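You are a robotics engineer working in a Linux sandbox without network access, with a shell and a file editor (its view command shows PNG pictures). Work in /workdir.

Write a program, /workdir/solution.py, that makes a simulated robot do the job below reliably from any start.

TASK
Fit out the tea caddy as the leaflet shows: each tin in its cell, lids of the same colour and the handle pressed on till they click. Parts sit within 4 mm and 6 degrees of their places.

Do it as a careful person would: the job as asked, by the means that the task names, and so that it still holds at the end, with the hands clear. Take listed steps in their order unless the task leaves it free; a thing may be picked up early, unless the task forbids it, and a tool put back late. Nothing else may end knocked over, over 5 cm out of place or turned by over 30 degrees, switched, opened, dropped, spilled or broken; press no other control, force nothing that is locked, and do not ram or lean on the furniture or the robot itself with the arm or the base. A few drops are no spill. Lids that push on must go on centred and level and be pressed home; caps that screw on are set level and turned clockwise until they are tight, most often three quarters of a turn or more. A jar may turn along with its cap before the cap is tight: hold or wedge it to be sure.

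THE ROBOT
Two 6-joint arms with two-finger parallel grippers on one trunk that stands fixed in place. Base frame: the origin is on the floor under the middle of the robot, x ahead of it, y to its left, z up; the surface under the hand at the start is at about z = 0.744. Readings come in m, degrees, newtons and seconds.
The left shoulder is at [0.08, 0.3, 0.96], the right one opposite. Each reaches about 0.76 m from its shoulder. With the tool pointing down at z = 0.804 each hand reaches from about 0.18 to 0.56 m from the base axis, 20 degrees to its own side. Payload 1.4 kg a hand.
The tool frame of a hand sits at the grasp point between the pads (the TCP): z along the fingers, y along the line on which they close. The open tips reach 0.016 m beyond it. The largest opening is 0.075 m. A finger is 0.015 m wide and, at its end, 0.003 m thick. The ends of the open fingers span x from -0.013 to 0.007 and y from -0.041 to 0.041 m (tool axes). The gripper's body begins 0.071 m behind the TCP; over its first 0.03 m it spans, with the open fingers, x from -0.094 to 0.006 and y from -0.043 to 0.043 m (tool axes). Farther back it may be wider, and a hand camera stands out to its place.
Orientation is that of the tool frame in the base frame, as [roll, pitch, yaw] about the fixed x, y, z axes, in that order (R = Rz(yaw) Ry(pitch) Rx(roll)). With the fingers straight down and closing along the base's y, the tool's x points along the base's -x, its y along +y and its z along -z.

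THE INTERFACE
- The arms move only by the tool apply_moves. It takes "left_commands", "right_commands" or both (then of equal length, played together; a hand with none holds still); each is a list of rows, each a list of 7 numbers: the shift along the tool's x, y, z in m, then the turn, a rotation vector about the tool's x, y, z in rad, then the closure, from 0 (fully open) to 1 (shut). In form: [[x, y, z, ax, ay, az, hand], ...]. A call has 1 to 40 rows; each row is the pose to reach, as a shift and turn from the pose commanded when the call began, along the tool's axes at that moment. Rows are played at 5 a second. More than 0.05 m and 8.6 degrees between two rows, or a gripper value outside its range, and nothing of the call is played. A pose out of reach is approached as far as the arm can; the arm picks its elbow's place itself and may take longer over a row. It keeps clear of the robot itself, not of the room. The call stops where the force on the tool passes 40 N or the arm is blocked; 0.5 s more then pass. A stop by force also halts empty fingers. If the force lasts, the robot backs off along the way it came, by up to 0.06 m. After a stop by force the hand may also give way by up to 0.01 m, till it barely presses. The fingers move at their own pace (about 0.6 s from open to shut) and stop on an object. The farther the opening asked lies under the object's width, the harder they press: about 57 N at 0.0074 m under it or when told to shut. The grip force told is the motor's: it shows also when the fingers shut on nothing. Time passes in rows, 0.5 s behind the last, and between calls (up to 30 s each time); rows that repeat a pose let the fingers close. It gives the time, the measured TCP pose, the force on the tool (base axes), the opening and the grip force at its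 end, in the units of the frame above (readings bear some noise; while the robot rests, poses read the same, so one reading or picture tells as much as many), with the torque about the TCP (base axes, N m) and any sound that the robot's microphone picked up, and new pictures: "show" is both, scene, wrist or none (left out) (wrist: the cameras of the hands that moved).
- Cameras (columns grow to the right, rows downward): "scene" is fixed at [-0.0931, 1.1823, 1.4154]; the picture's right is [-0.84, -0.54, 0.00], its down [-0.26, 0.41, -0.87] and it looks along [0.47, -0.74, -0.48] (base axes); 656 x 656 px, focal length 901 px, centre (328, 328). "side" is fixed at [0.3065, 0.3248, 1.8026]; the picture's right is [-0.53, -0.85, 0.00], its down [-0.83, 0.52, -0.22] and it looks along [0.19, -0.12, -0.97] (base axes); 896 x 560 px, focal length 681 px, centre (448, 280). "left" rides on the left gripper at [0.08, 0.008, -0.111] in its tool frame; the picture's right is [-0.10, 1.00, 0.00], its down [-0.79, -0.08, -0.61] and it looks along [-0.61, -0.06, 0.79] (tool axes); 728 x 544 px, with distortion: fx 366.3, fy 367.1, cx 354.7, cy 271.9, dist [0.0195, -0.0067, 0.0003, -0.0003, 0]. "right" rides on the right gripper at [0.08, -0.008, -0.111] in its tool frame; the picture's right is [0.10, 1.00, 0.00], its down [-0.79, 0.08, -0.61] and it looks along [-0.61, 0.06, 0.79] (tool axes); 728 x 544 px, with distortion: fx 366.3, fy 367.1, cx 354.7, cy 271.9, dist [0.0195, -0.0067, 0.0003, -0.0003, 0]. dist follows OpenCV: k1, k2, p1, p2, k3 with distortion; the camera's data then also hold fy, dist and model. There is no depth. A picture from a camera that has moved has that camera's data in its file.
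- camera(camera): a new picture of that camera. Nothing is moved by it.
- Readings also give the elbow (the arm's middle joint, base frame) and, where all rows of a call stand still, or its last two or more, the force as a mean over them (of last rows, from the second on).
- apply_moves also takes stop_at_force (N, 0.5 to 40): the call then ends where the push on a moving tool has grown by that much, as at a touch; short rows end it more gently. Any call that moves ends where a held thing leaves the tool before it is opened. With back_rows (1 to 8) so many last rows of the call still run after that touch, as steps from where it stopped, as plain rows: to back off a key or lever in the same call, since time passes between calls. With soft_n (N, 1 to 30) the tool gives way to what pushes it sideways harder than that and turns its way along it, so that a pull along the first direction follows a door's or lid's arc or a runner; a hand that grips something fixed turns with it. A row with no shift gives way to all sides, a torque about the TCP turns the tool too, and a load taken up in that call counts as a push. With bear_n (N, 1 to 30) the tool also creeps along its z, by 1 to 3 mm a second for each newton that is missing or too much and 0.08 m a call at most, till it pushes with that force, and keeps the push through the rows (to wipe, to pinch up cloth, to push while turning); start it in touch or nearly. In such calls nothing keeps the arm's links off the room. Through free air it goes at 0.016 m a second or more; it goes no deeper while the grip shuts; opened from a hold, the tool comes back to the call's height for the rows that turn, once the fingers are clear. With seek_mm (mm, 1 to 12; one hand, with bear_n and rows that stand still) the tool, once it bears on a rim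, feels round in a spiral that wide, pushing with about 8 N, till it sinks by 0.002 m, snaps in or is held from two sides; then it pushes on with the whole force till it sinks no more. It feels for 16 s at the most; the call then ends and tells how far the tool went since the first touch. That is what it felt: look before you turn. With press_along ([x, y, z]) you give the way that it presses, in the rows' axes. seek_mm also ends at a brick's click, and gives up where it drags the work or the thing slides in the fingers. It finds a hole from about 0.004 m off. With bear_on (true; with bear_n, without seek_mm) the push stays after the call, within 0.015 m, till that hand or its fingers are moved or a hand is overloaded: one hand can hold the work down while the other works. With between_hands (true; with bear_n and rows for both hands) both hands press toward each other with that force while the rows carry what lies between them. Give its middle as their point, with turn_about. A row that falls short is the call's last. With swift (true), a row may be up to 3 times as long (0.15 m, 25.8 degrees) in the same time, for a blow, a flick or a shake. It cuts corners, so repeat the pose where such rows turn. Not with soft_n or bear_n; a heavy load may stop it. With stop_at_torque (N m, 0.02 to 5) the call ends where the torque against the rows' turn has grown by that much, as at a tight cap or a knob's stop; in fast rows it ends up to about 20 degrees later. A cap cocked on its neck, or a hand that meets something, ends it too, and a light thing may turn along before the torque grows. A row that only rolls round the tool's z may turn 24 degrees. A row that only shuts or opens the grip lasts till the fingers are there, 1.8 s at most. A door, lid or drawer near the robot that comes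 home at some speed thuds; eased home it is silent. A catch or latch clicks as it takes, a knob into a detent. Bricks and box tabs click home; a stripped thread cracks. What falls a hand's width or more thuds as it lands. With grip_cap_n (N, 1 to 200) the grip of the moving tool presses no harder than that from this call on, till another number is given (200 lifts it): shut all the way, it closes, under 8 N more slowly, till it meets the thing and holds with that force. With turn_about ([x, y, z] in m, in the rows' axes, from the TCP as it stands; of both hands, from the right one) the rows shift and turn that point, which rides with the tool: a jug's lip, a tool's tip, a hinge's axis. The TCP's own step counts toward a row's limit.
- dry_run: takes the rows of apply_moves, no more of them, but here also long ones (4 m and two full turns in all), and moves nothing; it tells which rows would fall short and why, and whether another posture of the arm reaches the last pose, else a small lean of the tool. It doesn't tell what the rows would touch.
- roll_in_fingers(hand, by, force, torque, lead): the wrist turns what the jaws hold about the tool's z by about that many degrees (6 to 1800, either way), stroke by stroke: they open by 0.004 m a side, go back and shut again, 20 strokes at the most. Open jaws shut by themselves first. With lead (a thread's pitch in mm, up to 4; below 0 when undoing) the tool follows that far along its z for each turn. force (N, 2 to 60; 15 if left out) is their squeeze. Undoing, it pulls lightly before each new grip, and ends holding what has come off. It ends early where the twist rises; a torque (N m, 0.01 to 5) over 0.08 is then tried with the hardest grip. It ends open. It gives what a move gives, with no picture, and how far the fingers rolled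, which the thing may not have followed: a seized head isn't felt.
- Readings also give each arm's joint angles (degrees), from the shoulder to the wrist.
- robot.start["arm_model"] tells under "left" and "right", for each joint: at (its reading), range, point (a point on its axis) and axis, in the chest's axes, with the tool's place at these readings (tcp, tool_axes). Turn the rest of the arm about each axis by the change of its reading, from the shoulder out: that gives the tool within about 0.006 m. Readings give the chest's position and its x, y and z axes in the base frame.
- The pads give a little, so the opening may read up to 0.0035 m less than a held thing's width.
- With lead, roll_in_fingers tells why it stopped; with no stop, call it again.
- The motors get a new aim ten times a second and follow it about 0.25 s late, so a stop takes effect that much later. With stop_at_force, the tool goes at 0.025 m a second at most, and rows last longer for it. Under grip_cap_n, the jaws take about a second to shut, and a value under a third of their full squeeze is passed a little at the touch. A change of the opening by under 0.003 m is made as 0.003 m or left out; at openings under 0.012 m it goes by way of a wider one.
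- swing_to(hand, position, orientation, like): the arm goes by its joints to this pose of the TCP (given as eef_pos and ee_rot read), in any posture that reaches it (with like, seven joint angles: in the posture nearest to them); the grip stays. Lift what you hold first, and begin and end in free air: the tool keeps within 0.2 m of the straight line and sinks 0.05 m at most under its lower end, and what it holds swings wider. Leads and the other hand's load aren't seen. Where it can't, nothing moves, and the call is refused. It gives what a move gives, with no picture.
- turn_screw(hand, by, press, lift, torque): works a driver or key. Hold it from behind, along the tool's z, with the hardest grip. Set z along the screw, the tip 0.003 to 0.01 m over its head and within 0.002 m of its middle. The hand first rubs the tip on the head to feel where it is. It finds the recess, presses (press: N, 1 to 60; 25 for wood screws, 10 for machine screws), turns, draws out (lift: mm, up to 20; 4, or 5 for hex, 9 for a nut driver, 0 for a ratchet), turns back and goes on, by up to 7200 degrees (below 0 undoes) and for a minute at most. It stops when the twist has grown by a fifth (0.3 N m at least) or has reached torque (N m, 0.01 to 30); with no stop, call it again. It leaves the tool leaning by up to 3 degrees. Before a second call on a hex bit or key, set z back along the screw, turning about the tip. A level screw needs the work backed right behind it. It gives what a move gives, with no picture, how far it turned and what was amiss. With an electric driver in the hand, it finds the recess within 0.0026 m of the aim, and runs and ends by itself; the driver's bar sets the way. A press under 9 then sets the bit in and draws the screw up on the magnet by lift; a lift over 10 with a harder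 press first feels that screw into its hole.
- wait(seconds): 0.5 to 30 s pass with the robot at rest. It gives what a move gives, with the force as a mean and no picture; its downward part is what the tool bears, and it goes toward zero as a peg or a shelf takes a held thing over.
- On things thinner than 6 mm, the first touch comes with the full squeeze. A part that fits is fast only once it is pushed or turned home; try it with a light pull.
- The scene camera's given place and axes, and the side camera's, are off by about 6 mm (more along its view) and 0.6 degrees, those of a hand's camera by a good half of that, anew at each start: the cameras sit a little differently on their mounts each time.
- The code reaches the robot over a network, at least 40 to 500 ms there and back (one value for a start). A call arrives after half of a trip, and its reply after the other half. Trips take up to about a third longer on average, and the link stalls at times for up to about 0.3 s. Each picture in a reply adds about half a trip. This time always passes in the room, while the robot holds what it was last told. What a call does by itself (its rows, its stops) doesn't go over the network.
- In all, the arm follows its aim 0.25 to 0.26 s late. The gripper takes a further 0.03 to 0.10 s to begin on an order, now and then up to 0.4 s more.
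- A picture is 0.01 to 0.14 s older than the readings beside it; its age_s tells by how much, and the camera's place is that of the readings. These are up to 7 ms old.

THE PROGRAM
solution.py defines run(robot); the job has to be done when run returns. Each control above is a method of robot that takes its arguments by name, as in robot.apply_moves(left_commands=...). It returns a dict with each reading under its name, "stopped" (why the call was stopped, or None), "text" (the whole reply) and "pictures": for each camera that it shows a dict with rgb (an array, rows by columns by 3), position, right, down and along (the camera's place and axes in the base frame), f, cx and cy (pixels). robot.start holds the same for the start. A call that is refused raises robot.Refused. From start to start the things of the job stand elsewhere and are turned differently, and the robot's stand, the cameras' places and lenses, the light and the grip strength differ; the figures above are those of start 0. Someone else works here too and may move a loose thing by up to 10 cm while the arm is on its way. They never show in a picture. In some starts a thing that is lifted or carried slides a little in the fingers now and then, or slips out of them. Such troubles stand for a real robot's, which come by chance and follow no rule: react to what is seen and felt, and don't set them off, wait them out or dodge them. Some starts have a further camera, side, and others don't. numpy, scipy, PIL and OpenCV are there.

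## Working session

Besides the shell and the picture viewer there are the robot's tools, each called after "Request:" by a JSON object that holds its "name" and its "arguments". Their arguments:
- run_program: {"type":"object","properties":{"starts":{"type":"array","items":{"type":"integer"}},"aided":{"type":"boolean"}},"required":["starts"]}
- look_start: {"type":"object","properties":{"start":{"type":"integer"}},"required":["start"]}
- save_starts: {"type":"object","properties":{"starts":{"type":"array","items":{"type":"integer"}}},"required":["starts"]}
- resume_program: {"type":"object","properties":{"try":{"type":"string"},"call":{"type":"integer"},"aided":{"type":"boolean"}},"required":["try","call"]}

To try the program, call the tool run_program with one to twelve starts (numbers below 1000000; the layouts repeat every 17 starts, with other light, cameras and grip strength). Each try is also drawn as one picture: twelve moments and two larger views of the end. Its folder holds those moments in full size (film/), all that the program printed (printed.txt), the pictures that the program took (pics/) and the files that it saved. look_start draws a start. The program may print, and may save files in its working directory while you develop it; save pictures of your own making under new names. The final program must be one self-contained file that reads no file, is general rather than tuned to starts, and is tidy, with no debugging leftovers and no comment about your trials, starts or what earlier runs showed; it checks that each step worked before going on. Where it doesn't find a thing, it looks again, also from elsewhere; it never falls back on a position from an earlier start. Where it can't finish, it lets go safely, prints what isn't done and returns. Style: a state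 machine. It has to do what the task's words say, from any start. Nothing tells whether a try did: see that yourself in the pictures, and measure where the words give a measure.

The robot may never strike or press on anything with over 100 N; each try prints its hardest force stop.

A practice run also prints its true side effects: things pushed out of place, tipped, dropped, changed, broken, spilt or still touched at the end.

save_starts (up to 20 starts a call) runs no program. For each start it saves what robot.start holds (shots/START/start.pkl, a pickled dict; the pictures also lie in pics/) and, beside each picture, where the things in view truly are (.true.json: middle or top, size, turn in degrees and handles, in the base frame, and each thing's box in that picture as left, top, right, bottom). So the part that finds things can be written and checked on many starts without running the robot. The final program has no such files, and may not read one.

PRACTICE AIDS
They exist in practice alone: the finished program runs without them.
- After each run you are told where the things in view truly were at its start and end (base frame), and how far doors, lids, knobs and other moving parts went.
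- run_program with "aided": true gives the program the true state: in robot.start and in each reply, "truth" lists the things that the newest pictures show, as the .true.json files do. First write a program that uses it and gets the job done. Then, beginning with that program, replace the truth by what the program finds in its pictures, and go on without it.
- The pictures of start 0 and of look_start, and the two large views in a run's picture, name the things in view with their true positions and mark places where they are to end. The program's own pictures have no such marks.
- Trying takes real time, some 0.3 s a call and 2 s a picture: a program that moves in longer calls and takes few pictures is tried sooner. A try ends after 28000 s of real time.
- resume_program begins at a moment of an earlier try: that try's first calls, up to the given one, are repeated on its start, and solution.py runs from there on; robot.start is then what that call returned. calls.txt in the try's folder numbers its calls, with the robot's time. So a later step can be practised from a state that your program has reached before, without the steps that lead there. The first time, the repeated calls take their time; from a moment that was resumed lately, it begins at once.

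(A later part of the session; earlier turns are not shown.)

```bash
cd /workdir && wc -l src/*.py && cat dev/mk.sh && cat dev/tail.py && cat src/a_geometry.py src/b_shapes.py
```

```text
   189 src/a_geometry.py
   191 src/b_shapes.py
   112 src/c_picture.py
   276 src/d_world.py
   211 src/e_lookout.py
   213 src/f_arms.py
   155 src/g_planner.py
   377 src/h_strategy.py
   417 src/j_job.py
  2141 total
#!/bin/bash
cd /workdir; cat src/[a-y]_*.py "$@" > solution.py; python -m py_compile solution.py && wc -l solution.py


# ================================================================ dev only
import pickle as _pk, time as _tm, traceback as _tb, sys as _sys, builtins as _bi
np.set_printoptions(precision=1, suppress=True, linewidth=200)
_LOG = []; _N = [0]; _TXT = []; _J = []; _T = [0]
def say(*a):
    _TXT.append('[%d %.0f] ' % (_N[0], _T[0]) + ' '.join(('%.2f' % x) if isinstance(x, float) else str(x) for x in a))
def print(*a):
    say('PRINT', *a)
    if 'Not done' in a[0] or 'fitted out' in a[0]: _bi.print(a[0][:60], '| moves', _J[0].moves, 'setbacks', _J[0].setbacks)
class _Spy:
    def __init__(s, r): s._r = r; s.start = r.start; s.Refused = r.Refused; s._rec('start', {}, r.start)
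    def _rec(s, f, kw, rep):
        rep = dict(rep); rep['pictures'] = {c: {k: v for k, v in d.items() if k != 'rgb'} for c, d in (rep.get('pictures') or {}).items()}
        _T[0] = rep.get('time_s', _T[0])
        _LOG.append(dict(n=_N[0], f=f, kw=kw, r=rep, by=_sys._getframe(4).f_code.co_name if f != 'start' else ''))
    def __getattr__(s, f):
        def call(*a, **kw):
            _snap()
            if _N[0] > 1000: raise RuntimeError('too many calls')
            _N[0] += 1; rep = getattr(s._r, f)(*a, **kw); s._rec(f, kw, rep)
            snd = [l for l in rep['text'].split('\n') if l and not l.startswith(('time_s', 'left', 'right', 'chest', 'truth')) and 'png' not in l and 'icture' not in l]
            if rep.get('stopped') or snd: say('REPLY', rep.get('stopped'), str(snd)[:300])
            if _N[0] % 10 == 0: _dump(_N[0] % 200 == 0)
            return rep
        return call
def _state(w):
    return dict(bodies={n: (b.parent, b.pose) for n, b in w.bodies.items()}, spans=dict(w.spans), values=deepcopy(w.values), cov=w.covariance.astype(np.float64), stance=dict(w.stance), slack=deepcopy(w.slack))
def _snap():
    if _J:
        j = _J[0]; w = j.world
        _LOG[-1].update(cmd=dict(j.arms.command), poses={n: w.pose(n) for n in [*w.bodies, *HANDS]}, parents={n: b.parent for n, b in w.bodies.items()}, bias=deepcopy(j.arms.bias), fric=deepcopy(j.arms.extra_friction))
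def _dump(full=True):
    if full: _pk.dump(_LOG, open('log.pkl', 'wb'))
    open('log.txt', 'w').write('\n'.join(_TXT) + '\n')
def _wrap(cls, name, before=None, after=None):
    f = getattr(cls, name)
    def g(s, *a, **k):
        if before: before(s, *a, **k)
        r = f(s, *a, **k)
        if after: after(s, r, *a, **k)
        return r
    setattr(cls, name, g)
def _short(n): return ''.join(x[:2] if i == 0 else x[0].upper() for i, x in enumerate(n.split()))
def _mis(j):
    m = j.move
    if not m or m.name not in j.world.bodies: return ''
    r = inv(j.seat_pose()) @ j.world.pose(m.name)
    return '%s lean %s' % (j.misfit()[:1 if SHAPES[m.name].rings else 2].ravel(), r[:2, 2] / DEG) if norm(r[:3, 3]) < 70 else ''
def _chosen(j, r):
    m = j.move
    if r is State.REACH:
        g = j.seat_pose() @ m.handling.grips[0, 0]
        say('== MOVE', m.name, m.hand, '->', m.seat.parent, 'cost %.1f tilt %.0f' % (m.cost, np.arccos(-m.grip[2, 2]) / DEG), 'from', j.world.pose(m.name)[:2, 3].round(), 'to', j.seat_pose()[:2, 3].round())
def _pre(j, pics, *a, **k): _LOG[-1]['world'] = _state(j.world)
_wrap(Job, 'choose', after=_chosen)
_wrap(Job, 'study', _pre, lambda j, r, p, *a, **k: say('  look', ''.join(x.camera[0] for x in p), ' '.join(_short(n) for n in SHAPES if n in r and (not j.move or n in (j.move.name, j.move.seat.parent, 'caddy', 'rack'))), len(r), _mis(j)))
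_wrap(Job, 'survey', after=lambda j, r: _pk.dump((j.ground.views, j.ground.votes), open('map.pkl', 'wb')))
for _s in State:
    if _s.value not in ('choose', 'done'): _wrap(Job, _s.value, lambda j, s=_s: say(s.name))
def _err(A, hand, tool):
    _LOG[-1]['goal'] = tool; return A.slopes(hand) @ (A.world.joints_for(hand, tool) - A.joints(hand))
_S = [0]
_wrap(Arms, 'go', after=lambda A, r, hand, tool, *a, **k: say('  go', _err(A, hand, tool), _mis(_J[0])))
_wrap(Arms, 'settle', lambda *a, **k: _S.__setitem__(0, _N[0]), lambda A, r, hand, tool, *a, **k: say('  settle', _N[0] - _S[0], a[0], _err(A, hand, tool)))
_wrap(Arms, 'dip', after=lambda A, r, hand, d: say('  dip', _mis(_J[0])))
_wrap(Arms, 'push', after=lambda A, r, hand, p, *F: say('  push', np.array(F[-1]), 'felt', A.reply[hand + '_contact_force'], _mis(_J[0])))
_wrap(Arms, 'work_fingers', after=lambda A, r, hand, o: say('  fingers', o, A.opening(hand), A.reply.get(hand + '_grasp_force')))
def main(job): job.run()
def run(robot):
    job = Job(_Spy(robot)); _J.append(job)
    try: main(job)
    except Exception: say(_tb.format_exc()); _bi.print(_tb.format_exc()[-300:])
    finally: _snap(); _dump()
"""Fit out a tea caddy: dividers, six tins, their lids and the handle.

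The hand cameras find the things and, by fitting their edges, calibrate the arms as the work goes
on. A planner picks hands and grips on a height map of the table, and a state machine carries out
and checks each step. Lengths are in millimetres, angles in radians, poses are 4 x 4 matrices.
"""
from contextlib import suppress
from copy import deepcopy
from dataclasses import dataclass, replace
from enum import Enum
from functools import cached_property
from itertools import islice, product

import cv2
import numpy as np
from numpy.linalg import inv, norm, solve
from scipy.spatial import ConvexHull, KDTree
from scipy.spatial.transform import Rotation

DEG = np.pi / 180
SIDES = (-1, 1)
HANDS = ("left", "right")
FIXED_CAMERAS = ("side", "scene")
OTHER = {"left": "right", "right": "left"}
RANDOM = np.random.default_rng(0)


# ---------------------------------------------------------------- geometry

def shift(x=0.0, y=0.0, z=0.0):
    offset = np.stack(np.broadcast_arrays(x, y, z), -1)
    pose = np.tile(np.eye(4), offset.shape[:-1] + (1, 1))
    pose[..., :3, 3] = offset
    return pose


def turn(axis, angle):
    i, j = {"x": (1, 2), "y": (2, 0), "z": (0, 1)}[axis]
    pose = np.tile(np.eye(4), np.shape(angle) + (1, 1))
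    pose[..., i, i] = pose[..., j, j] = np.cos(angle)
    pose[..., j, i] = np.sin(angle)
    pose[..., i, j] = -np.sin(angle)
    return pose


def to_pose(vector):
    """The pose for a shift followed by a rotation vector."""
    vector = np.array(vector, float)
    pose = shift(*vector[..., :3].T)
    pose[..., :3, :3] = Rotation.from_rotvec(vector[..., 3:]).as_matrix()
    return pose


def to_vector(pose):
    return np.concatenate([pose[..., :3, 3], Rotation.from_matrix(pose[..., :3, :3]).as_rotvec()], -1)


def rotate(pose, vectors):
    return vectors @ np.swapaxes(pose[..., :3, :3], -1, -2)


def carry(pose, points):
    return rotate(pose, np.asarray(points, float)) + pose[..., None, :3, 3]


def adjoint(pose):
    """Takes a small motion from a pose's own axes to those of its parent."""
    matrix = np.zeros((6, 6))
    matrix[:3, :3] = matrix[3:, 3:] = pose[:3, :3]
    matrix[:3, 3:] = np.cross(pose[:3, 3], pose[:3, :3].T).T
    return matrix


def unit(vectors):
    return vectors / (norm(vectors, axis=-1, keepdims=True) + 1e-12)


def heading(pose):
    return np.arctan2(pose[1, 0], pose[0, 0])


def lean(pose):
    return np.arccos(np.clip(pose[..., 2, 2], -1, 1))


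def upright(pose):
    return shift(*pose[:3, 3]) @ turn("z", heading(pose))


def alike(first, second, millimetres, degrees):
    change = to_vector(inv(first) @ second)
    return norm(change[:3]) < millimetres and norm(change[3:]) < degrees * DEG


def grid(*axes):
    return np.stack(np.meshgrid(*axes, indexing="ij"), -1).reshape(-1, len(axes)).astype(float)


# ---------------------------------------------------------------- the arms' kinematics

SHOULDER = {"left": np.array([60.0, 300.0, 960.0]), "right": np.array([60.0, -300.0, 960.0])}
UPPER_ARM, FOREARM, FOREARM_BEND = 264.0, np.hypot(245, 60), np.arctan2(245, 60)
JOINTS = (((0, 0, 0), "z", 1), ((20, 0, 0), "y", 1), ((0, 0, UPPER_ARM), "y", 1),
          ((245, 0, 60), "y", 1), ((74, 0, 0), "z", -1), ((0, 0, 0), "x", 1))
FLANGE = shift(166.3, 0, -44) @ turn("y", 90 * DEG)
LOWEST = np.array([-120, -80, -72, -85, -85, -114]) * DEG
HIGHEST = np.array([120, 112, 80, 85, 85, 114]) * DEG


def links(hand, joints):
    """The poses of the six joints and of the tool."""
    pose, poses = shift(*SHOULDER[hand]), []
    for k, (offset, axis, sign) in enumerate(JOINTS):
        pose = pose @ shift(*offset) @ turn(axis, sign * joints[..., k])
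        poses.append(pose)
    return poses + [pose @ FLANGE]


def forward(hand, joints):
    return links(hand, joints)[-1]


def jacobian(hand, joints):
    """The tool's motion, in its own axes, for each joint's turn."""
    *poses, tool = links(hand, joints)
    return np.array([sign * adjoint(inv(tool) @ pose)[:, 3 + "xyz".index(axis)]
                     for pose, (_, axis, sign) in zip(poses, JOINTS)]).T


def torques(hand, joints, point, force):
    """What the joints have to give for a force at a point of the tool."""
    *poses, tool = links(hand, joints)
    place = carry(tool, [point])[..., 0, :]
    return np.stack([sign * (np.cross(place - pose[..., :3, 3], force) * pose[..., :3, "xyz".index(axis)]).sum(-1)
                     for pose, (_, axis, sign) in zip(poses, JOINTS)], -1)


def bend(out, up):
    """Shoulder and elbow angles that put the wrist so far out and up from the shoulder, or as far as it gets."""
    cosine = (out ** 2 + up ** 2 - UPPER_ARM ** 2 - FOREARM ** 2) / (2 * UPPER_ARM * FOREARM)
    elbow = np.arccos(np.clip(cosine, -1, np.cos(LOWEST[2] + FOREARM_BEND)))
    inner = np.arctan2(FOREARM * np.sin(elbow), UPPER_ARM + FOREARM * np.cos(elbow))
    return np.arctan2(out, up) - inner, elbow - FOREARM_BEND


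def inverse(hand, tool):
    wrist = shift(*-SHOULDER[hand]) @ tool @ inv(FLANGE)
    swing = np.arctan2(wrist[..., 1, 3], wrist[..., 0, 3])
    wrist = turn("z", -swing) @ wrist
    yaw = -np.arcsin(np.clip(wrist[..., 1, 0], -1, 1))
    pitch = np.arctan2(-wrist[..., 2, 0], wrist[..., 0, 0])
    rest = turn("z", yaw) @ turn("y", -pitch) @ wrist
    roll = np.arctan2(rest[..., 2, 1], rest[..., 1, 1])
    shoulder, elbow = bend(wrist[..., 0, 3] - 20 - 74 * np.cos(pitch), wrist[..., 2, 3] + 74 * np.sin(pitch))
    return np.stack([swing, shoulder, elbow, pitch - shoulder - elbow, yaw, roll], -1)


def leeway(joints):
    """How far the joints are from their nearest limit."""
    return np.minimum(joints - LOWEST, HIGHEST - joints).min(-1)


def raised(joints, height):
    """The posture with the hand lifted, and drawn in as far as the reach demands."""
    upper, fore = joints[1], joints[1] + joints[2] + FOREARM_BEND
    out = UPPER_ARM * np.sin(upper) + FOREARM * np.sin(fore)
    up = UPPER_ARM * np.cos(upper) + FOREARM * np.cos(fore)
    reach = max(np.hypot(out, up), 505)
    up = min(up + height, 480)
    shoulder, elbow = bend(min(out, np.sqrt(reach ** 2 - up ** 2)), up)
    lifted = np.r_[joints[0], shoulder, elbow, joints[1:4].sum() - shoulder - elbow, joints[4:]]
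    return np.clip(lifted, np.minimum(LOWEST, joints), np.maximum(HIGHEST, joints))


def read_tool(reply, hand):
    tool = shift(*np.array(reply[hand + "_eef_pos"]) * 1000)
    tool[:3, :3] = Rotation.from_euler("xyz", reply[hand + "_ee_rot"], degrees=True).as_matrix()
    return tool


def read_joints(reply, hand):
    """Joint angles that agree best with the rounded readings of both joints and tool."""
    joints = (np.array(reply[hand + "_joint angles"])[[0, 1, 3, 4, 5, 6]] - [0, 0, 90, 0, 90, 0]) * DEG
    if hand == "left":
        joints *= [-1, 1, 1, 1, -1, -1]
    scale = np.repeat([1, 1 / DEG], 3)
    error = to_vector(inv(forward(hand, joints)) @ read_tool(reply, hand)) * scale
    slopes = jacobian(hand, joints) * scale[:, None] * DEG
    return joints + solve(slopes.T @ slopes + np.eye(6), slopes.T @ error) * DEG


# ---------------------------------------------------------------- shapes

EDGE_SPACING = 4.0


class Shape:
    """Convex solids and what shows of them: lines, rings (radius, z), flanks (radius, z0, z1), spots of paint."""

    def __init__(self, solids, lines=(), rings=(), flanks=(), paint=None):
        self.solids = [np.array(solid, float) for solid in solids]
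        self.lines, self.rings, self.flanks, self.paint = lines, rings, flanks, paint or {}
        corners = np.vstack(self.solids)
        self.low, self.high = corners.min(0), corners.max(0)
        self.middle = (self.low + self.high) / 2
        self.radius = norm(corners - self.middle, axis=1).max()

    @staticmethod
    def sample(lines):
        samples = [np.zeros((0, 6))]
        for start, end in np.array(lines, float).reshape(-1, 2, 3):
            count = max(1, int(norm(end - start) / EDGE_SPACING))
            share = (np.arange(count)[:, None] + 0.5) / count
            samples.append(np.c_[start + share * (end - start), np.tile(unit(end - start), (count, 1))])
        return np.vstack(samples)

    @cached_property
    def fixed_edges(self):
        angle = np.arange(0, 360, 9) * DEG
        cos, sin, zero = np.cos(angle), np.sin(angle), 0 * angle
        return np.vstack([self.sample(self.lines)]
                         + [np.c_[radius * cos, radius * sin, z + zero, -sin, cos, zero] for radius, z in self.rings])

    @cached_property
    def spots(self):
        return np.vstack([*self.paint.values()])

    def edges(self, eye):
        """Points and directions of the edges as seen from the eye."""
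        lines = []
        for (radius, bottom, top), side in product(self.flanks, SIDES):
            if norm(eye[:2]) > radius:
                angle = np.arctan2(eye[1], eye[0]) + side * np.arccos(radius / norm(eye[:2]))
                lines.append([(radius * np.cos(angle), radius * np.sin(angle), z) for z in (bottom, top)])
        return np.vstack([self.fixed_edges, self.sample(lines)])

    @cached_property
    def faces(self):
        planes = [np.unique(ConvexHull(solid).equations.round(5), axis=0) for solid in self.solids]
        return np.vstack(planes), np.cumsum([0] + [len(p) for p in planes[:-1]])

    def distance(self, points):
        planes, starts = self.faces
        return np.maximum.reduceat(points @ planes[:, :3].T + planes[:, 3], starts, axis=-1).min(-1)

    def hides(self, points, eye, margin):
        planes, starts = self.faces
        outside = points @ planes[:, :3].T + planes[:, 3] - margin
        rate = (eye - points) @ planes[:, :3].T + 1e-9
        crossing = -outside / rate
        enter = np.maximum.reduceat(np.where(rate < 0, crossing, 0), starts, axis=1)
        leave = np.minimum.reduceat(np.where(rate > 0, crossing, 1), starts, axis=1)
        return (np.maximum(enter, 0) < np.minimum(leave, 1)).any(1)


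def box(x, y, z):
    """Corners of a box; a single number stands for a span to both sides of zero."""
    return grid(*[(-span, span) if np.isscalar(span) else span for span in (x, y, z)])


def wires(corners):
    corners = np.unique(corners, axis=0)
    return [(a, b) for k, a in enumerate(corners) for b in corners[:k] if (a != b).sum() == 1]


def drum(*rings):
    angles = np.arange(0, 360, 20) * DEG
    return np.array([(radius * np.cos(a), radius * np.sin(a), z) for radius, z in rings for a in angles])


RIM, FLOOR, PITCH = 44.0, 6.0, 59.2
RACK_TOP, RACK_FLOOR = 17.8, 5.0
DIVIDER_HEIGHT, TIN_HEIGHT, LID_HEIGHT, GRIP_HEIGHT = 38.0, 71.1, 14.0, 101.2


def caddy_shape():
    length, width, inner_length, inner_width, groove, depth = 105.0, 64.5, 86.4, 56.9, 3.15, 3.5
    solids = [box(length, width, (0, FLOOR))]
    lines = wires(box(length, width, (0, RIM))) + wires(box(inner_length, inner_width, (FLOOR, FLOOR)))
    for side in SIDES:
        solids += [box(length, (side * inner_width, side * width), (0, RIM)),
                   box((side * inner_length, side * length), width, (0, RIM))]
        lines += wires(box((side * 96.0, side * 101.4), 8.8, (RIM, RIM)))
        along = [-inner_length, *(x * PITCH / 2 + dx * groove for x, dx in product(SIDES, SIDES)), inner_length]
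        across = [-inner_width, -groove, groove, inner_width]
        for stops, inward in (([(x, side * inner_width, RIM) for x in along], (0, side * depth, 0)),
                              ([(side * inner_length, y, RIM) for y in across], (side * depth, 0, 0))):
            stops = np.array(stops)
            lines += [*stops.reshape(-1, 2, 3), *(stops[1:-1] + inward).reshape(-1, 2, 3)]
            lines += [(stop, (*stop[:2], FLOOR)) for stop in stops[1:-1]]
    return Shape(solids, lines, paint={"wood": grid(range(-96, 97, 32), range(-60, 61, 30), [RIM])})


def rack_shape():
    plate = box(108.1, (-95.9, 56.2), (0, RACK_TOP))
    paint = {"wood": grid(range(-54, 55, 18), (-80, -40, 0), [RACK_FLOOR + DIVIDER_HEIGHT]),
             "dark": np.vstack([grid((-100, -80, 80, 100), range(-88, -20, 20), [RACK_TOP]),
                                grid(range(-60, 61, 30), [-90], [RACK_TOP])])}
    return Shape([plate], wires(plate) + wires(box(102, (31.3, 49.2), (RACK_TOP, RACK_TOP))), paint=paint)


def divider_shape(length, notches, web):
    """A board with notches at the given places; the web is the span of height that they leave."""
    stops = [-length, *(x + side * 3.1 for x, side in product(notches, SIDES)), length]
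    spans = [web if k % 2 else (0, DIVIDER_HEIGHT) for k in range(len(stops) - 1)]
    lower, upper = ([(x, span[k]) for *ends, span in zip(stops, stops[1:], spans) for x in ends] for k in (0, 1))
    outline = [corner for corner in lower + upper[::-1] if (lower + upper).count(corner) == 1]
    lines = [((x0, y, z0), (x1, y, z1))
             for (x0, z0), (x1, z1) in zip(outline, outline[1:] + outline[:1]) for y in (-2.5, 2.5)]
    return Shape([box(ends, 2.5, span) for *ends, span in zip(stops, stops[1:], spans)],
                 lines + [((x, -2.5, z), (x, 2.5, z)) for x, z in outline],
                 paint={"wood": grid(np.linspace(4 - length, length - 4, 6), (-2.5, 2.5), (4, 19, 34))})


def handle_shape():
    legs = [box((side * 96.7, side * 100.7), 8, (0, GRIP_HEIGHT + 2)) for side in SIDES]
    bar, grip = (box(x, y, (GRIP_HEIGHT - z, GRIP_HEIGHT + z)) for x, y, z in ((100.7, 8, 2), (49.3, 8.9, 6.4)))
    return Shape([*legs, bar, grip], [line for solid in (*legs, bar, grip) for line in wires(solid)],
                 paint={"brown": np.vstack([grid(range(-44, 45, 11), (-8.9, 8.9), [GRIP_HEIGHT]),
                                            grid(range(-44, 45, 11), [0], [GRIP_HEIGHT + 6.4])])})


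def tin_shape(colour):
    body = drum((25.2, 0), (25.2, 60.5), (23.6, 61.6))
    neck = drum((23.6, 61.6), (23.6, 68), (22, TIN_HEIGHT))
    return Shape([body, neck], rings=[(25.2, 1), (25.2, 40.3), (25.2, 58.6), (23.6, 61.6), (21.75, TIN_HEIGHT)],
                 flanks=[(25.2, 1, 58)], paint={colour: drum((25.2, 6), (25.2, 20), (25.2, 34))})


def lid_shape(colour):
    return Shape([drum((25.7, 0), (25.7, 12.7), (24.3, LID_HEIGHT))], rings=[(25.7, -0.3), (25.7, 12.7)],
                 flanks=[(25.7, 0, 12)], paint={colour: drum((22, LID_HEIGHT), (12, LID_HEIGHT), (25.7, 7))})


def gripper_shape(opening):
    """A finger's corners are given as x, the distance behind the pad's face, and z."""
    tip, knee, hip = (7.05, 2.85, 15.9), (7.15, 7.6, -11.15), (7.5, 25.1, -53.9)
    heel, ankle, root = (-3.85, 0, 15.9), (-16.65, 0, 2.1), (-50.05, 2.25, -35)
    waist = [knee, (7, 0, -11), (-28, 1, -11), (-28, 7, -11)]
    pieces = [[tip, (7, 0, 15.9), heel, (-3.85, 2.8, 15.9), ankle, *waist],
              [*waist, root, hip, (7, 2, -54), (-68, 3, -54), (-68, 25, -54)]]
    outline = np.array([(tip, knee), (knee, hip), ((7.05, 0, 15.9), heel), (heel, ankle), (ankle, root)])
    solids = [box((-96, 6), 43, (-84, -66)), drum((29, -84), (29, -195)) - (44, 0, 0)]
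    lines = []
    for side in SIDES:
        solids += [(np.array(piece) + (0, opening / 2, 0)) * (1, side, 1)
                   for piece in (*pieces, box((-96, 7.4), (2, 25), (-68, -54)))]
        lines += list((outline + (0, opening / 2, 0)) * (1, side, 1))
    return Shape(solids + [box((-96, 7.4), opening / 2 + 3, (-70, -62))], lines)


ARM_SPHERES = ((1, (0, 0, 130), 50), (2, (0, 0, 0), 55), (2, (55, 0, 45), 50), (2, (120, 0, 55), 42),
               (2, (185, 0, 60), 42), (3, (0, 0, 0), 48), (3, (74, 0, 0), 42), (3, (74, 0, 68), 40),
               (6, (-44, 0, -110), 40), (6, (30, 0, -122), 22), (6, (88, 0, -120), 25))
HAND_SPHERES = ((6, (0, 0, -5), 42), *((6, (x, y, -60), 42) for x in (-20, -70) for y in (-30, 30)))


def spheres(hand, joints, table):
    """Centres and radii of spheres that are given by link, place and radius."""
    poses = links(hand, joints)
    return (np.concatenate([carry(poses[link], [place]) for link, place, _ in table], -2),
            np.array([radius for *_, radius in table]))


# ---------------------------------------------------------------- the parts, as the leaflet shows them

CELLS = dict(zip(("green", "red", "yellow", "blue", "orange", "purple"),
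                 grid((PITCH / 2, -PITCH / 2), (-PITCH, 0, PITCH))[:, ::-1]))
DIVIDERS = ("long divider", "first short divider", "second short divider")
TINS = tuple(colour + " tin" for colour in CELLS)
LIDS = tuple(colour + " lid" for colour in CELLS)
RACKED = dict(zip((*DIVIDERS, "handle"), (0, -40, -80, 40)))
SHAPES = {"caddy": caddy_shape(), "rack": rack_shape(),
          **{colour + " lid": lid_shape(colour) for colour in CELLS},
          **{colour + " tin": tin_shape(colour) for colour in CELLS},
          DIVIDERS[0]: divider_shape(89.0, (-PITCH / 2, PITCH / 2), (0, 18.2)),
          **{name: divider_shape(59.4, (0,), (19.9, DIVIDER_HEIGHT)) for name in DIVIDERS[1:]},
          "handle": handle_shape()}
TOPPLED = shift(z=25.2) @ turn("y", 90 * DEG) @ shift(z=-20)
LABEL = grid(range(-12, 13, 3), [-66], range(13, 32, 3))
```

```bash
cd /workdir && cat src/f_arms.py
```

```text
# ---------------------------------------------------------------- moving the arms

FRICTION, FRICTION_PER_LEVER = np.array([[0.41, 0.1, 0.5, 0.72, 0.95, 0.76], [0, 1.35, 0.8, 2.5, 0, 0]]) * DEG
STIFFNESS = np.array([80, 80, 80, 10, 10, 10]) * 1000.0
WIDE_OPEN = 75.0
ROW_SHIFT, ROW_TURN, ROWS = 42.0, 7.5 * DEG, 40
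LEAST_TURN = 0.02 * DEG
LEAST_STEP, RUN_UP = np.array([[0.08, 0.3, 0.6, 0.3, 0.3, 0.3], [0.7, 2, -1, 1, 1.2, 1.2]]) * DEG
ERROR_WEIGHTS = np.array([1, 1, 1, 30, 30, 60])
SWING, LIFT, PLANE, ALL = np.array([[1, 0, 0, 0, 0, 0], [0, 1, 0, 0, 0, 0], [0, 1, 1, 1, 0, 0], [1, 1, 1, 1, 1, 1]], bool)
CORRECTING = np.array([PLANE, SWING, PLANE, ALL, PLANE, ALL])
NO_EFFORT = np.zeros((2, 3))


class Setback(Exception):
    """A step didn't go as planned."""


class OutOfReach(Setback):
    pass


def between(*postures):
    """A dense path through the postures."""
    legs = [np.linspace(a, b, 2 + int(np.abs(b - a).max() / (1.5 * DEG)))[1:] for a, b in zip(postures, postures[1:])]
    return np.vstack([postures[0], *legs])


def row_lengths(hand, path):
    """Each step's length, as a share of the longest row."""
    tools = forward(hand, path)
    steps = to_vector(inv(tools[:-1]) @ tools[1:])
    return np.max([norm(steps[:, :3], axis=1) / ROW_SHIFT, norm(steps[:, 3:], axis=1) / ROW_TURN,
                   np.abs(np.diff(path, axis=0)).max(1) / (1.5 * ROW_TURN)], 0) + 1e-9


def paced(hand, path, speed):
    """Rows along a dense path that start and end gently."""
    along = np.r_[0, np.cumsum(row_lengths(hand, path))] / speed
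    count = int(along[-1]) + 3
    pace = np.minimum(np.minimum(np.arange(1, count + 1), np.arange(count, 0, -1)), 3)
    return np.array([np.interp(np.cumsum(pace) / pace.sum() * along[-1], along, angles) for angles in path.T]).T


def ramp(hand, start, end):
    """As few rows as lead from one command to another."""
    return np.linspace(start, end, 2 + int(row_lengths(hand, np.array([start, end]))[0]))[1:]


class Arms:
    """Drives the soft joints, leading each by as much as its friction and its work hold it back."""

    def __init__(self, robot):
        self.robot, self.reply = robot, robot.start
        self.world = World(self.read_stance())
        self.command = {hand: self.joints(hand) for hand in HANDS}
        self.closure = dict.fromkeys(HANDS, 0.0)
        self.bias = {hand: np.zeros(6) for hand in HANDS}
        self.extra_friction = {hand: np.zeros(6) for hand in HANDS}
        self.clicks = 0

    def read_stance(self):
        return {hand: (read_joints(self.reply, hand), round(self.reply[hand + "_width"] * 1000, 1)) for hand in HANDS}

    def joints(self, hand):
        return self.world.stance[hand][0]

    def opening(self, hand):
        return self.world.stance[hand][1]

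    def note(self, reply):
        self.reply = reply
        self.clicks += reply["text"].count("snap") + reply["text"].count("click")
        self.world.take_stance(self.read_stance())

    def play(self, commands, hold=0, **options):
        """Sends rows of commanded joint angles and holds the last."""
        count = max(map(len, commands.values())) + hold
        for first in range(0, count, ROWS):
            rows, ends = {}, {}
            for hand, path in commands.items():
                part = np.array(path)[np.minimum(np.arange(first, min(first + ROWS, count)), len(path) - 1)]
                part = np.clip(part, LOWEST - 2.5 * DEG, HIGHEST + 2.5 * DEG)
                steps = to_vector(inv(forward(hand, self.command[hand])) @ forward(hand, part))
                rows[hand + "_commands"] = [[*step[:3] / 1000, *step[3:], self.closure[hand]] for step in steps]
                ends[hand] = part[-1]
            self.note(self.robot.apply_moves(**{key: np.array(value).tolist() for key, value in rows.items()}, **options))
            self.command.update(ends)
            stop = self.reply["stopped"]
            if stop:
                for hand in commands:
                    self.regain(hand)
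                raise Setback(stop)

    def regain(self, hand):
        """After a stop, commands the pose that the hand has got to."""
        self.command[hand] = self.joints(hand)
        with suppress(self.robot.Refused):
            self.note(self.robot.swing_to(hand=hand, position=list(self.reply[hand + "_eef_pos"]),
                                          orientation=list(self.reply[hand + "_ee_rot"]),
                                          like=list(self.reply[hand + "_joint angles"])))

    def pictures(self, hands, show):
        self.play({hand: ramp(hand, self.command[hand], self.led(hand, self.joints(hand), 0)) for hand in hands}, show=show)
        return [Picture(name, self.reply["pictures"][name]) for name in (*hands, *FIXED_CAMERAS) if name in self.reply["pictures"]]

    def strain(self, hand, joints, effort):
        """How far the joints give under an effort: a point of the tool and the force that it exerts."""
        return torques(hand, joints + self.world.joint_error(hand, joints), *effort) / STIFFNESS

    def led(self, hand, joints, side, effort=NO_EFFORT):
        """The command that brings each joint to its angle, turning to the given side."""
        friction = FRICTION + self.extra_friction[hand] + FRICTION_PER_LEVER * np.abs(World.levers(hand, joints))
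        return joints + self.bias[hand] + side * friction + self.strain(hand, joints, effort)

    def follow(self, paths, speed=1.0, learning=0.0, effort=NO_EFFORT):
        """Moves along dense paths of joint readings; in free air, the lag that is left tunes the lead."""
        commands, sides, slacks = {}, {}, dict(self.world.slack)
        for hand, path in paths.items():
            side = [np.zeros(6)]
            for step in np.diff(path, axis=0):
                side.append(np.clip(side[-1] + step / LEAST_TURN, -1, 1))
                slacks[hand] = np.clip(slacks[hand] - step, -BACKLASH, BACKLASH)
            led = self.led(hand, path, np.array([side[1], *side[1:]]), effort)
            commands[hand] = np.vstack([ramp(hand, self.command[hand], led[0]), paced(hand, led, speed)])
            sides[hand] = np.trunc(side[-1])
        self.play(commands, hold=1)
        for hand, path in paths.items():
            turned_back = np.ptp(path, axis=0) > np.abs(path[-1] - path[0]) + BACKLASH
            self.world.slack[hand] = np.where(turned_back, slacks[hand], self.world.slack[hand])
            lag = learning / 2 * np.clip(path[-1] - self.joints(hand), -0.6 * DEG, 0.6 * DEG)
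            self.bias[hand] += lag * np.abs(sides[hand])
            self.extra_friction[hand] += lag * sides[hand]

    def slopes(self, hand):
        """How each joint's turn moves the load, or else the tool: outward, sideways, up, and about those axes."""
        joints = self.joints(hand)
        place = self.world.pose((self.world.riders(hand) + [hand])[0])[:3, 3]
        frame = inv(shift(*place) @ turn("z", joints[0])) @ self.world.pose(hand)
        return ERROR_WEIGHTS[:, None] * adjoint(frame) @ jacobian(hand, joints)

    def shared_out(self, hand, steps, moving):
        """The steps of the moving joints alone that do most nearly the same."""
        slopes = self.slopes(hand)
        return steps @ (np.linalg.pinv(slopes * moving) @ slopes).T * moving

    def joints_for(self, hand, tools):
        joints = self.world.joints_for(hand, tools)
        if leeway(joints).min() < min(-2.5 * DEG, leeway(self.joints(hand)) - DEG):
            raise OutOfReach("a joint is at its limit")
        return joints

    def go(self, hand, tool, speed=0.3, **options):
        """Goes straight to a pose. A joint whose step would be lost in its friction stands still."""
        start, joints = self.world.pose(hand), self.joints(hand)
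        motion = to_vector(inv(start) @ tool)
        shares = np.linspace(0, 1, 2 + int(norm(motion[:3]) / 6))[:, None]
        path = self.joints_for(hand, start @ to_pose(shares * motion))
        steps = self.shared_out(hand, path - path[0], np.abs(path - path[0]).max(0) > LEAST_STEP)
        self.follow({hand: joints + steps + shares * self.lost_motion(hand, steps[-1] - steps[-2])}, speed, **options)

    def lost_motion(self, hand, step):
        """How far the readings turn, on such a step, before the joints follow."""
        return (step != 0) * self.world.slack[hand] + np.sign(step) * BACKLASH

    def rise(self, hand, height):
        try:
            self.go(hand, shift(z=height) @ self.world.pose(hand), 0.25, learning=0.5 * (height > 15))
        except OutOfReach:
            self.dip(hand, -height)

    def dip(self, hand, depth):
        """Lowers the hand with the shoulder alone, which adds no error of the other joints."""
        joints = self.joints(hand)
        self.follow({hand: between(joints, joints - LIFT * depth / self.slopes(hand)[2, 1])}, 0.1)

    def settle(self, hand, tool, tolerance, above=0.0):
        """Gets to a pose in free air, or to where a dip leads to it, and tells whether that took a move.

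        The joints that are off back away and come in again, always from the same side, so that they lag alike.
        """
        for attempt in range(9):
            joints, slopes = self.joints(hand), self.slopes(hand)
            step = self.joints_for(hand, tool) - joints + LIFT * above / slopes[2, 1]
            error = slopes @ step
            error -= slopes[:, 1] / slopes[2, 1] * np.clip(error[2], -above / 3, above / 3)
            moving = CORRECTING[np.abs(error) > tolerance * (1 + attempt / 8)].any(0)
            if not moving.any():
                break
            goal = joints + self.shared_out(hand, step, moving) + self.lost_motion(hand, moving * RUN_UP)
            self.follow({hand: between(joints, goal - moving * RUN_UP, goal)}, 0.2, 1 / min(1.4 + attempt, 3.5))
        return attempt > 0

    def push(self, hand, point, *forces):
        """Exerts one force after the other with a point of the tool."""
        rows, joints = [self.command[hand]], self.joints(hand)
        for force in forces:
            side = np.clip(self.strain(hand, joints, (point, force)) / (0.5 * DEG), -1, 1)
            rows += list(ramp(hand, rows[-1], self.led(hand, joints, side, (point, force))))
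        self.play({hand: rows[1:]}, hold=2)

    def relax(self, hand):
        self.push(hand, *NO_EFFORT)

    def set_opening(self, hand, opening):
        """Takes effect with the hand's next rows."""
        self.closure[hand] = float(np.clip(1 - opening / WIDE_OPEN, 0, 1))

    def work_fingers(self, hand, opening):
        self.set_opening(hand, opening)
        self.play({hand: [self.command[hand]]}, hold=3)
```

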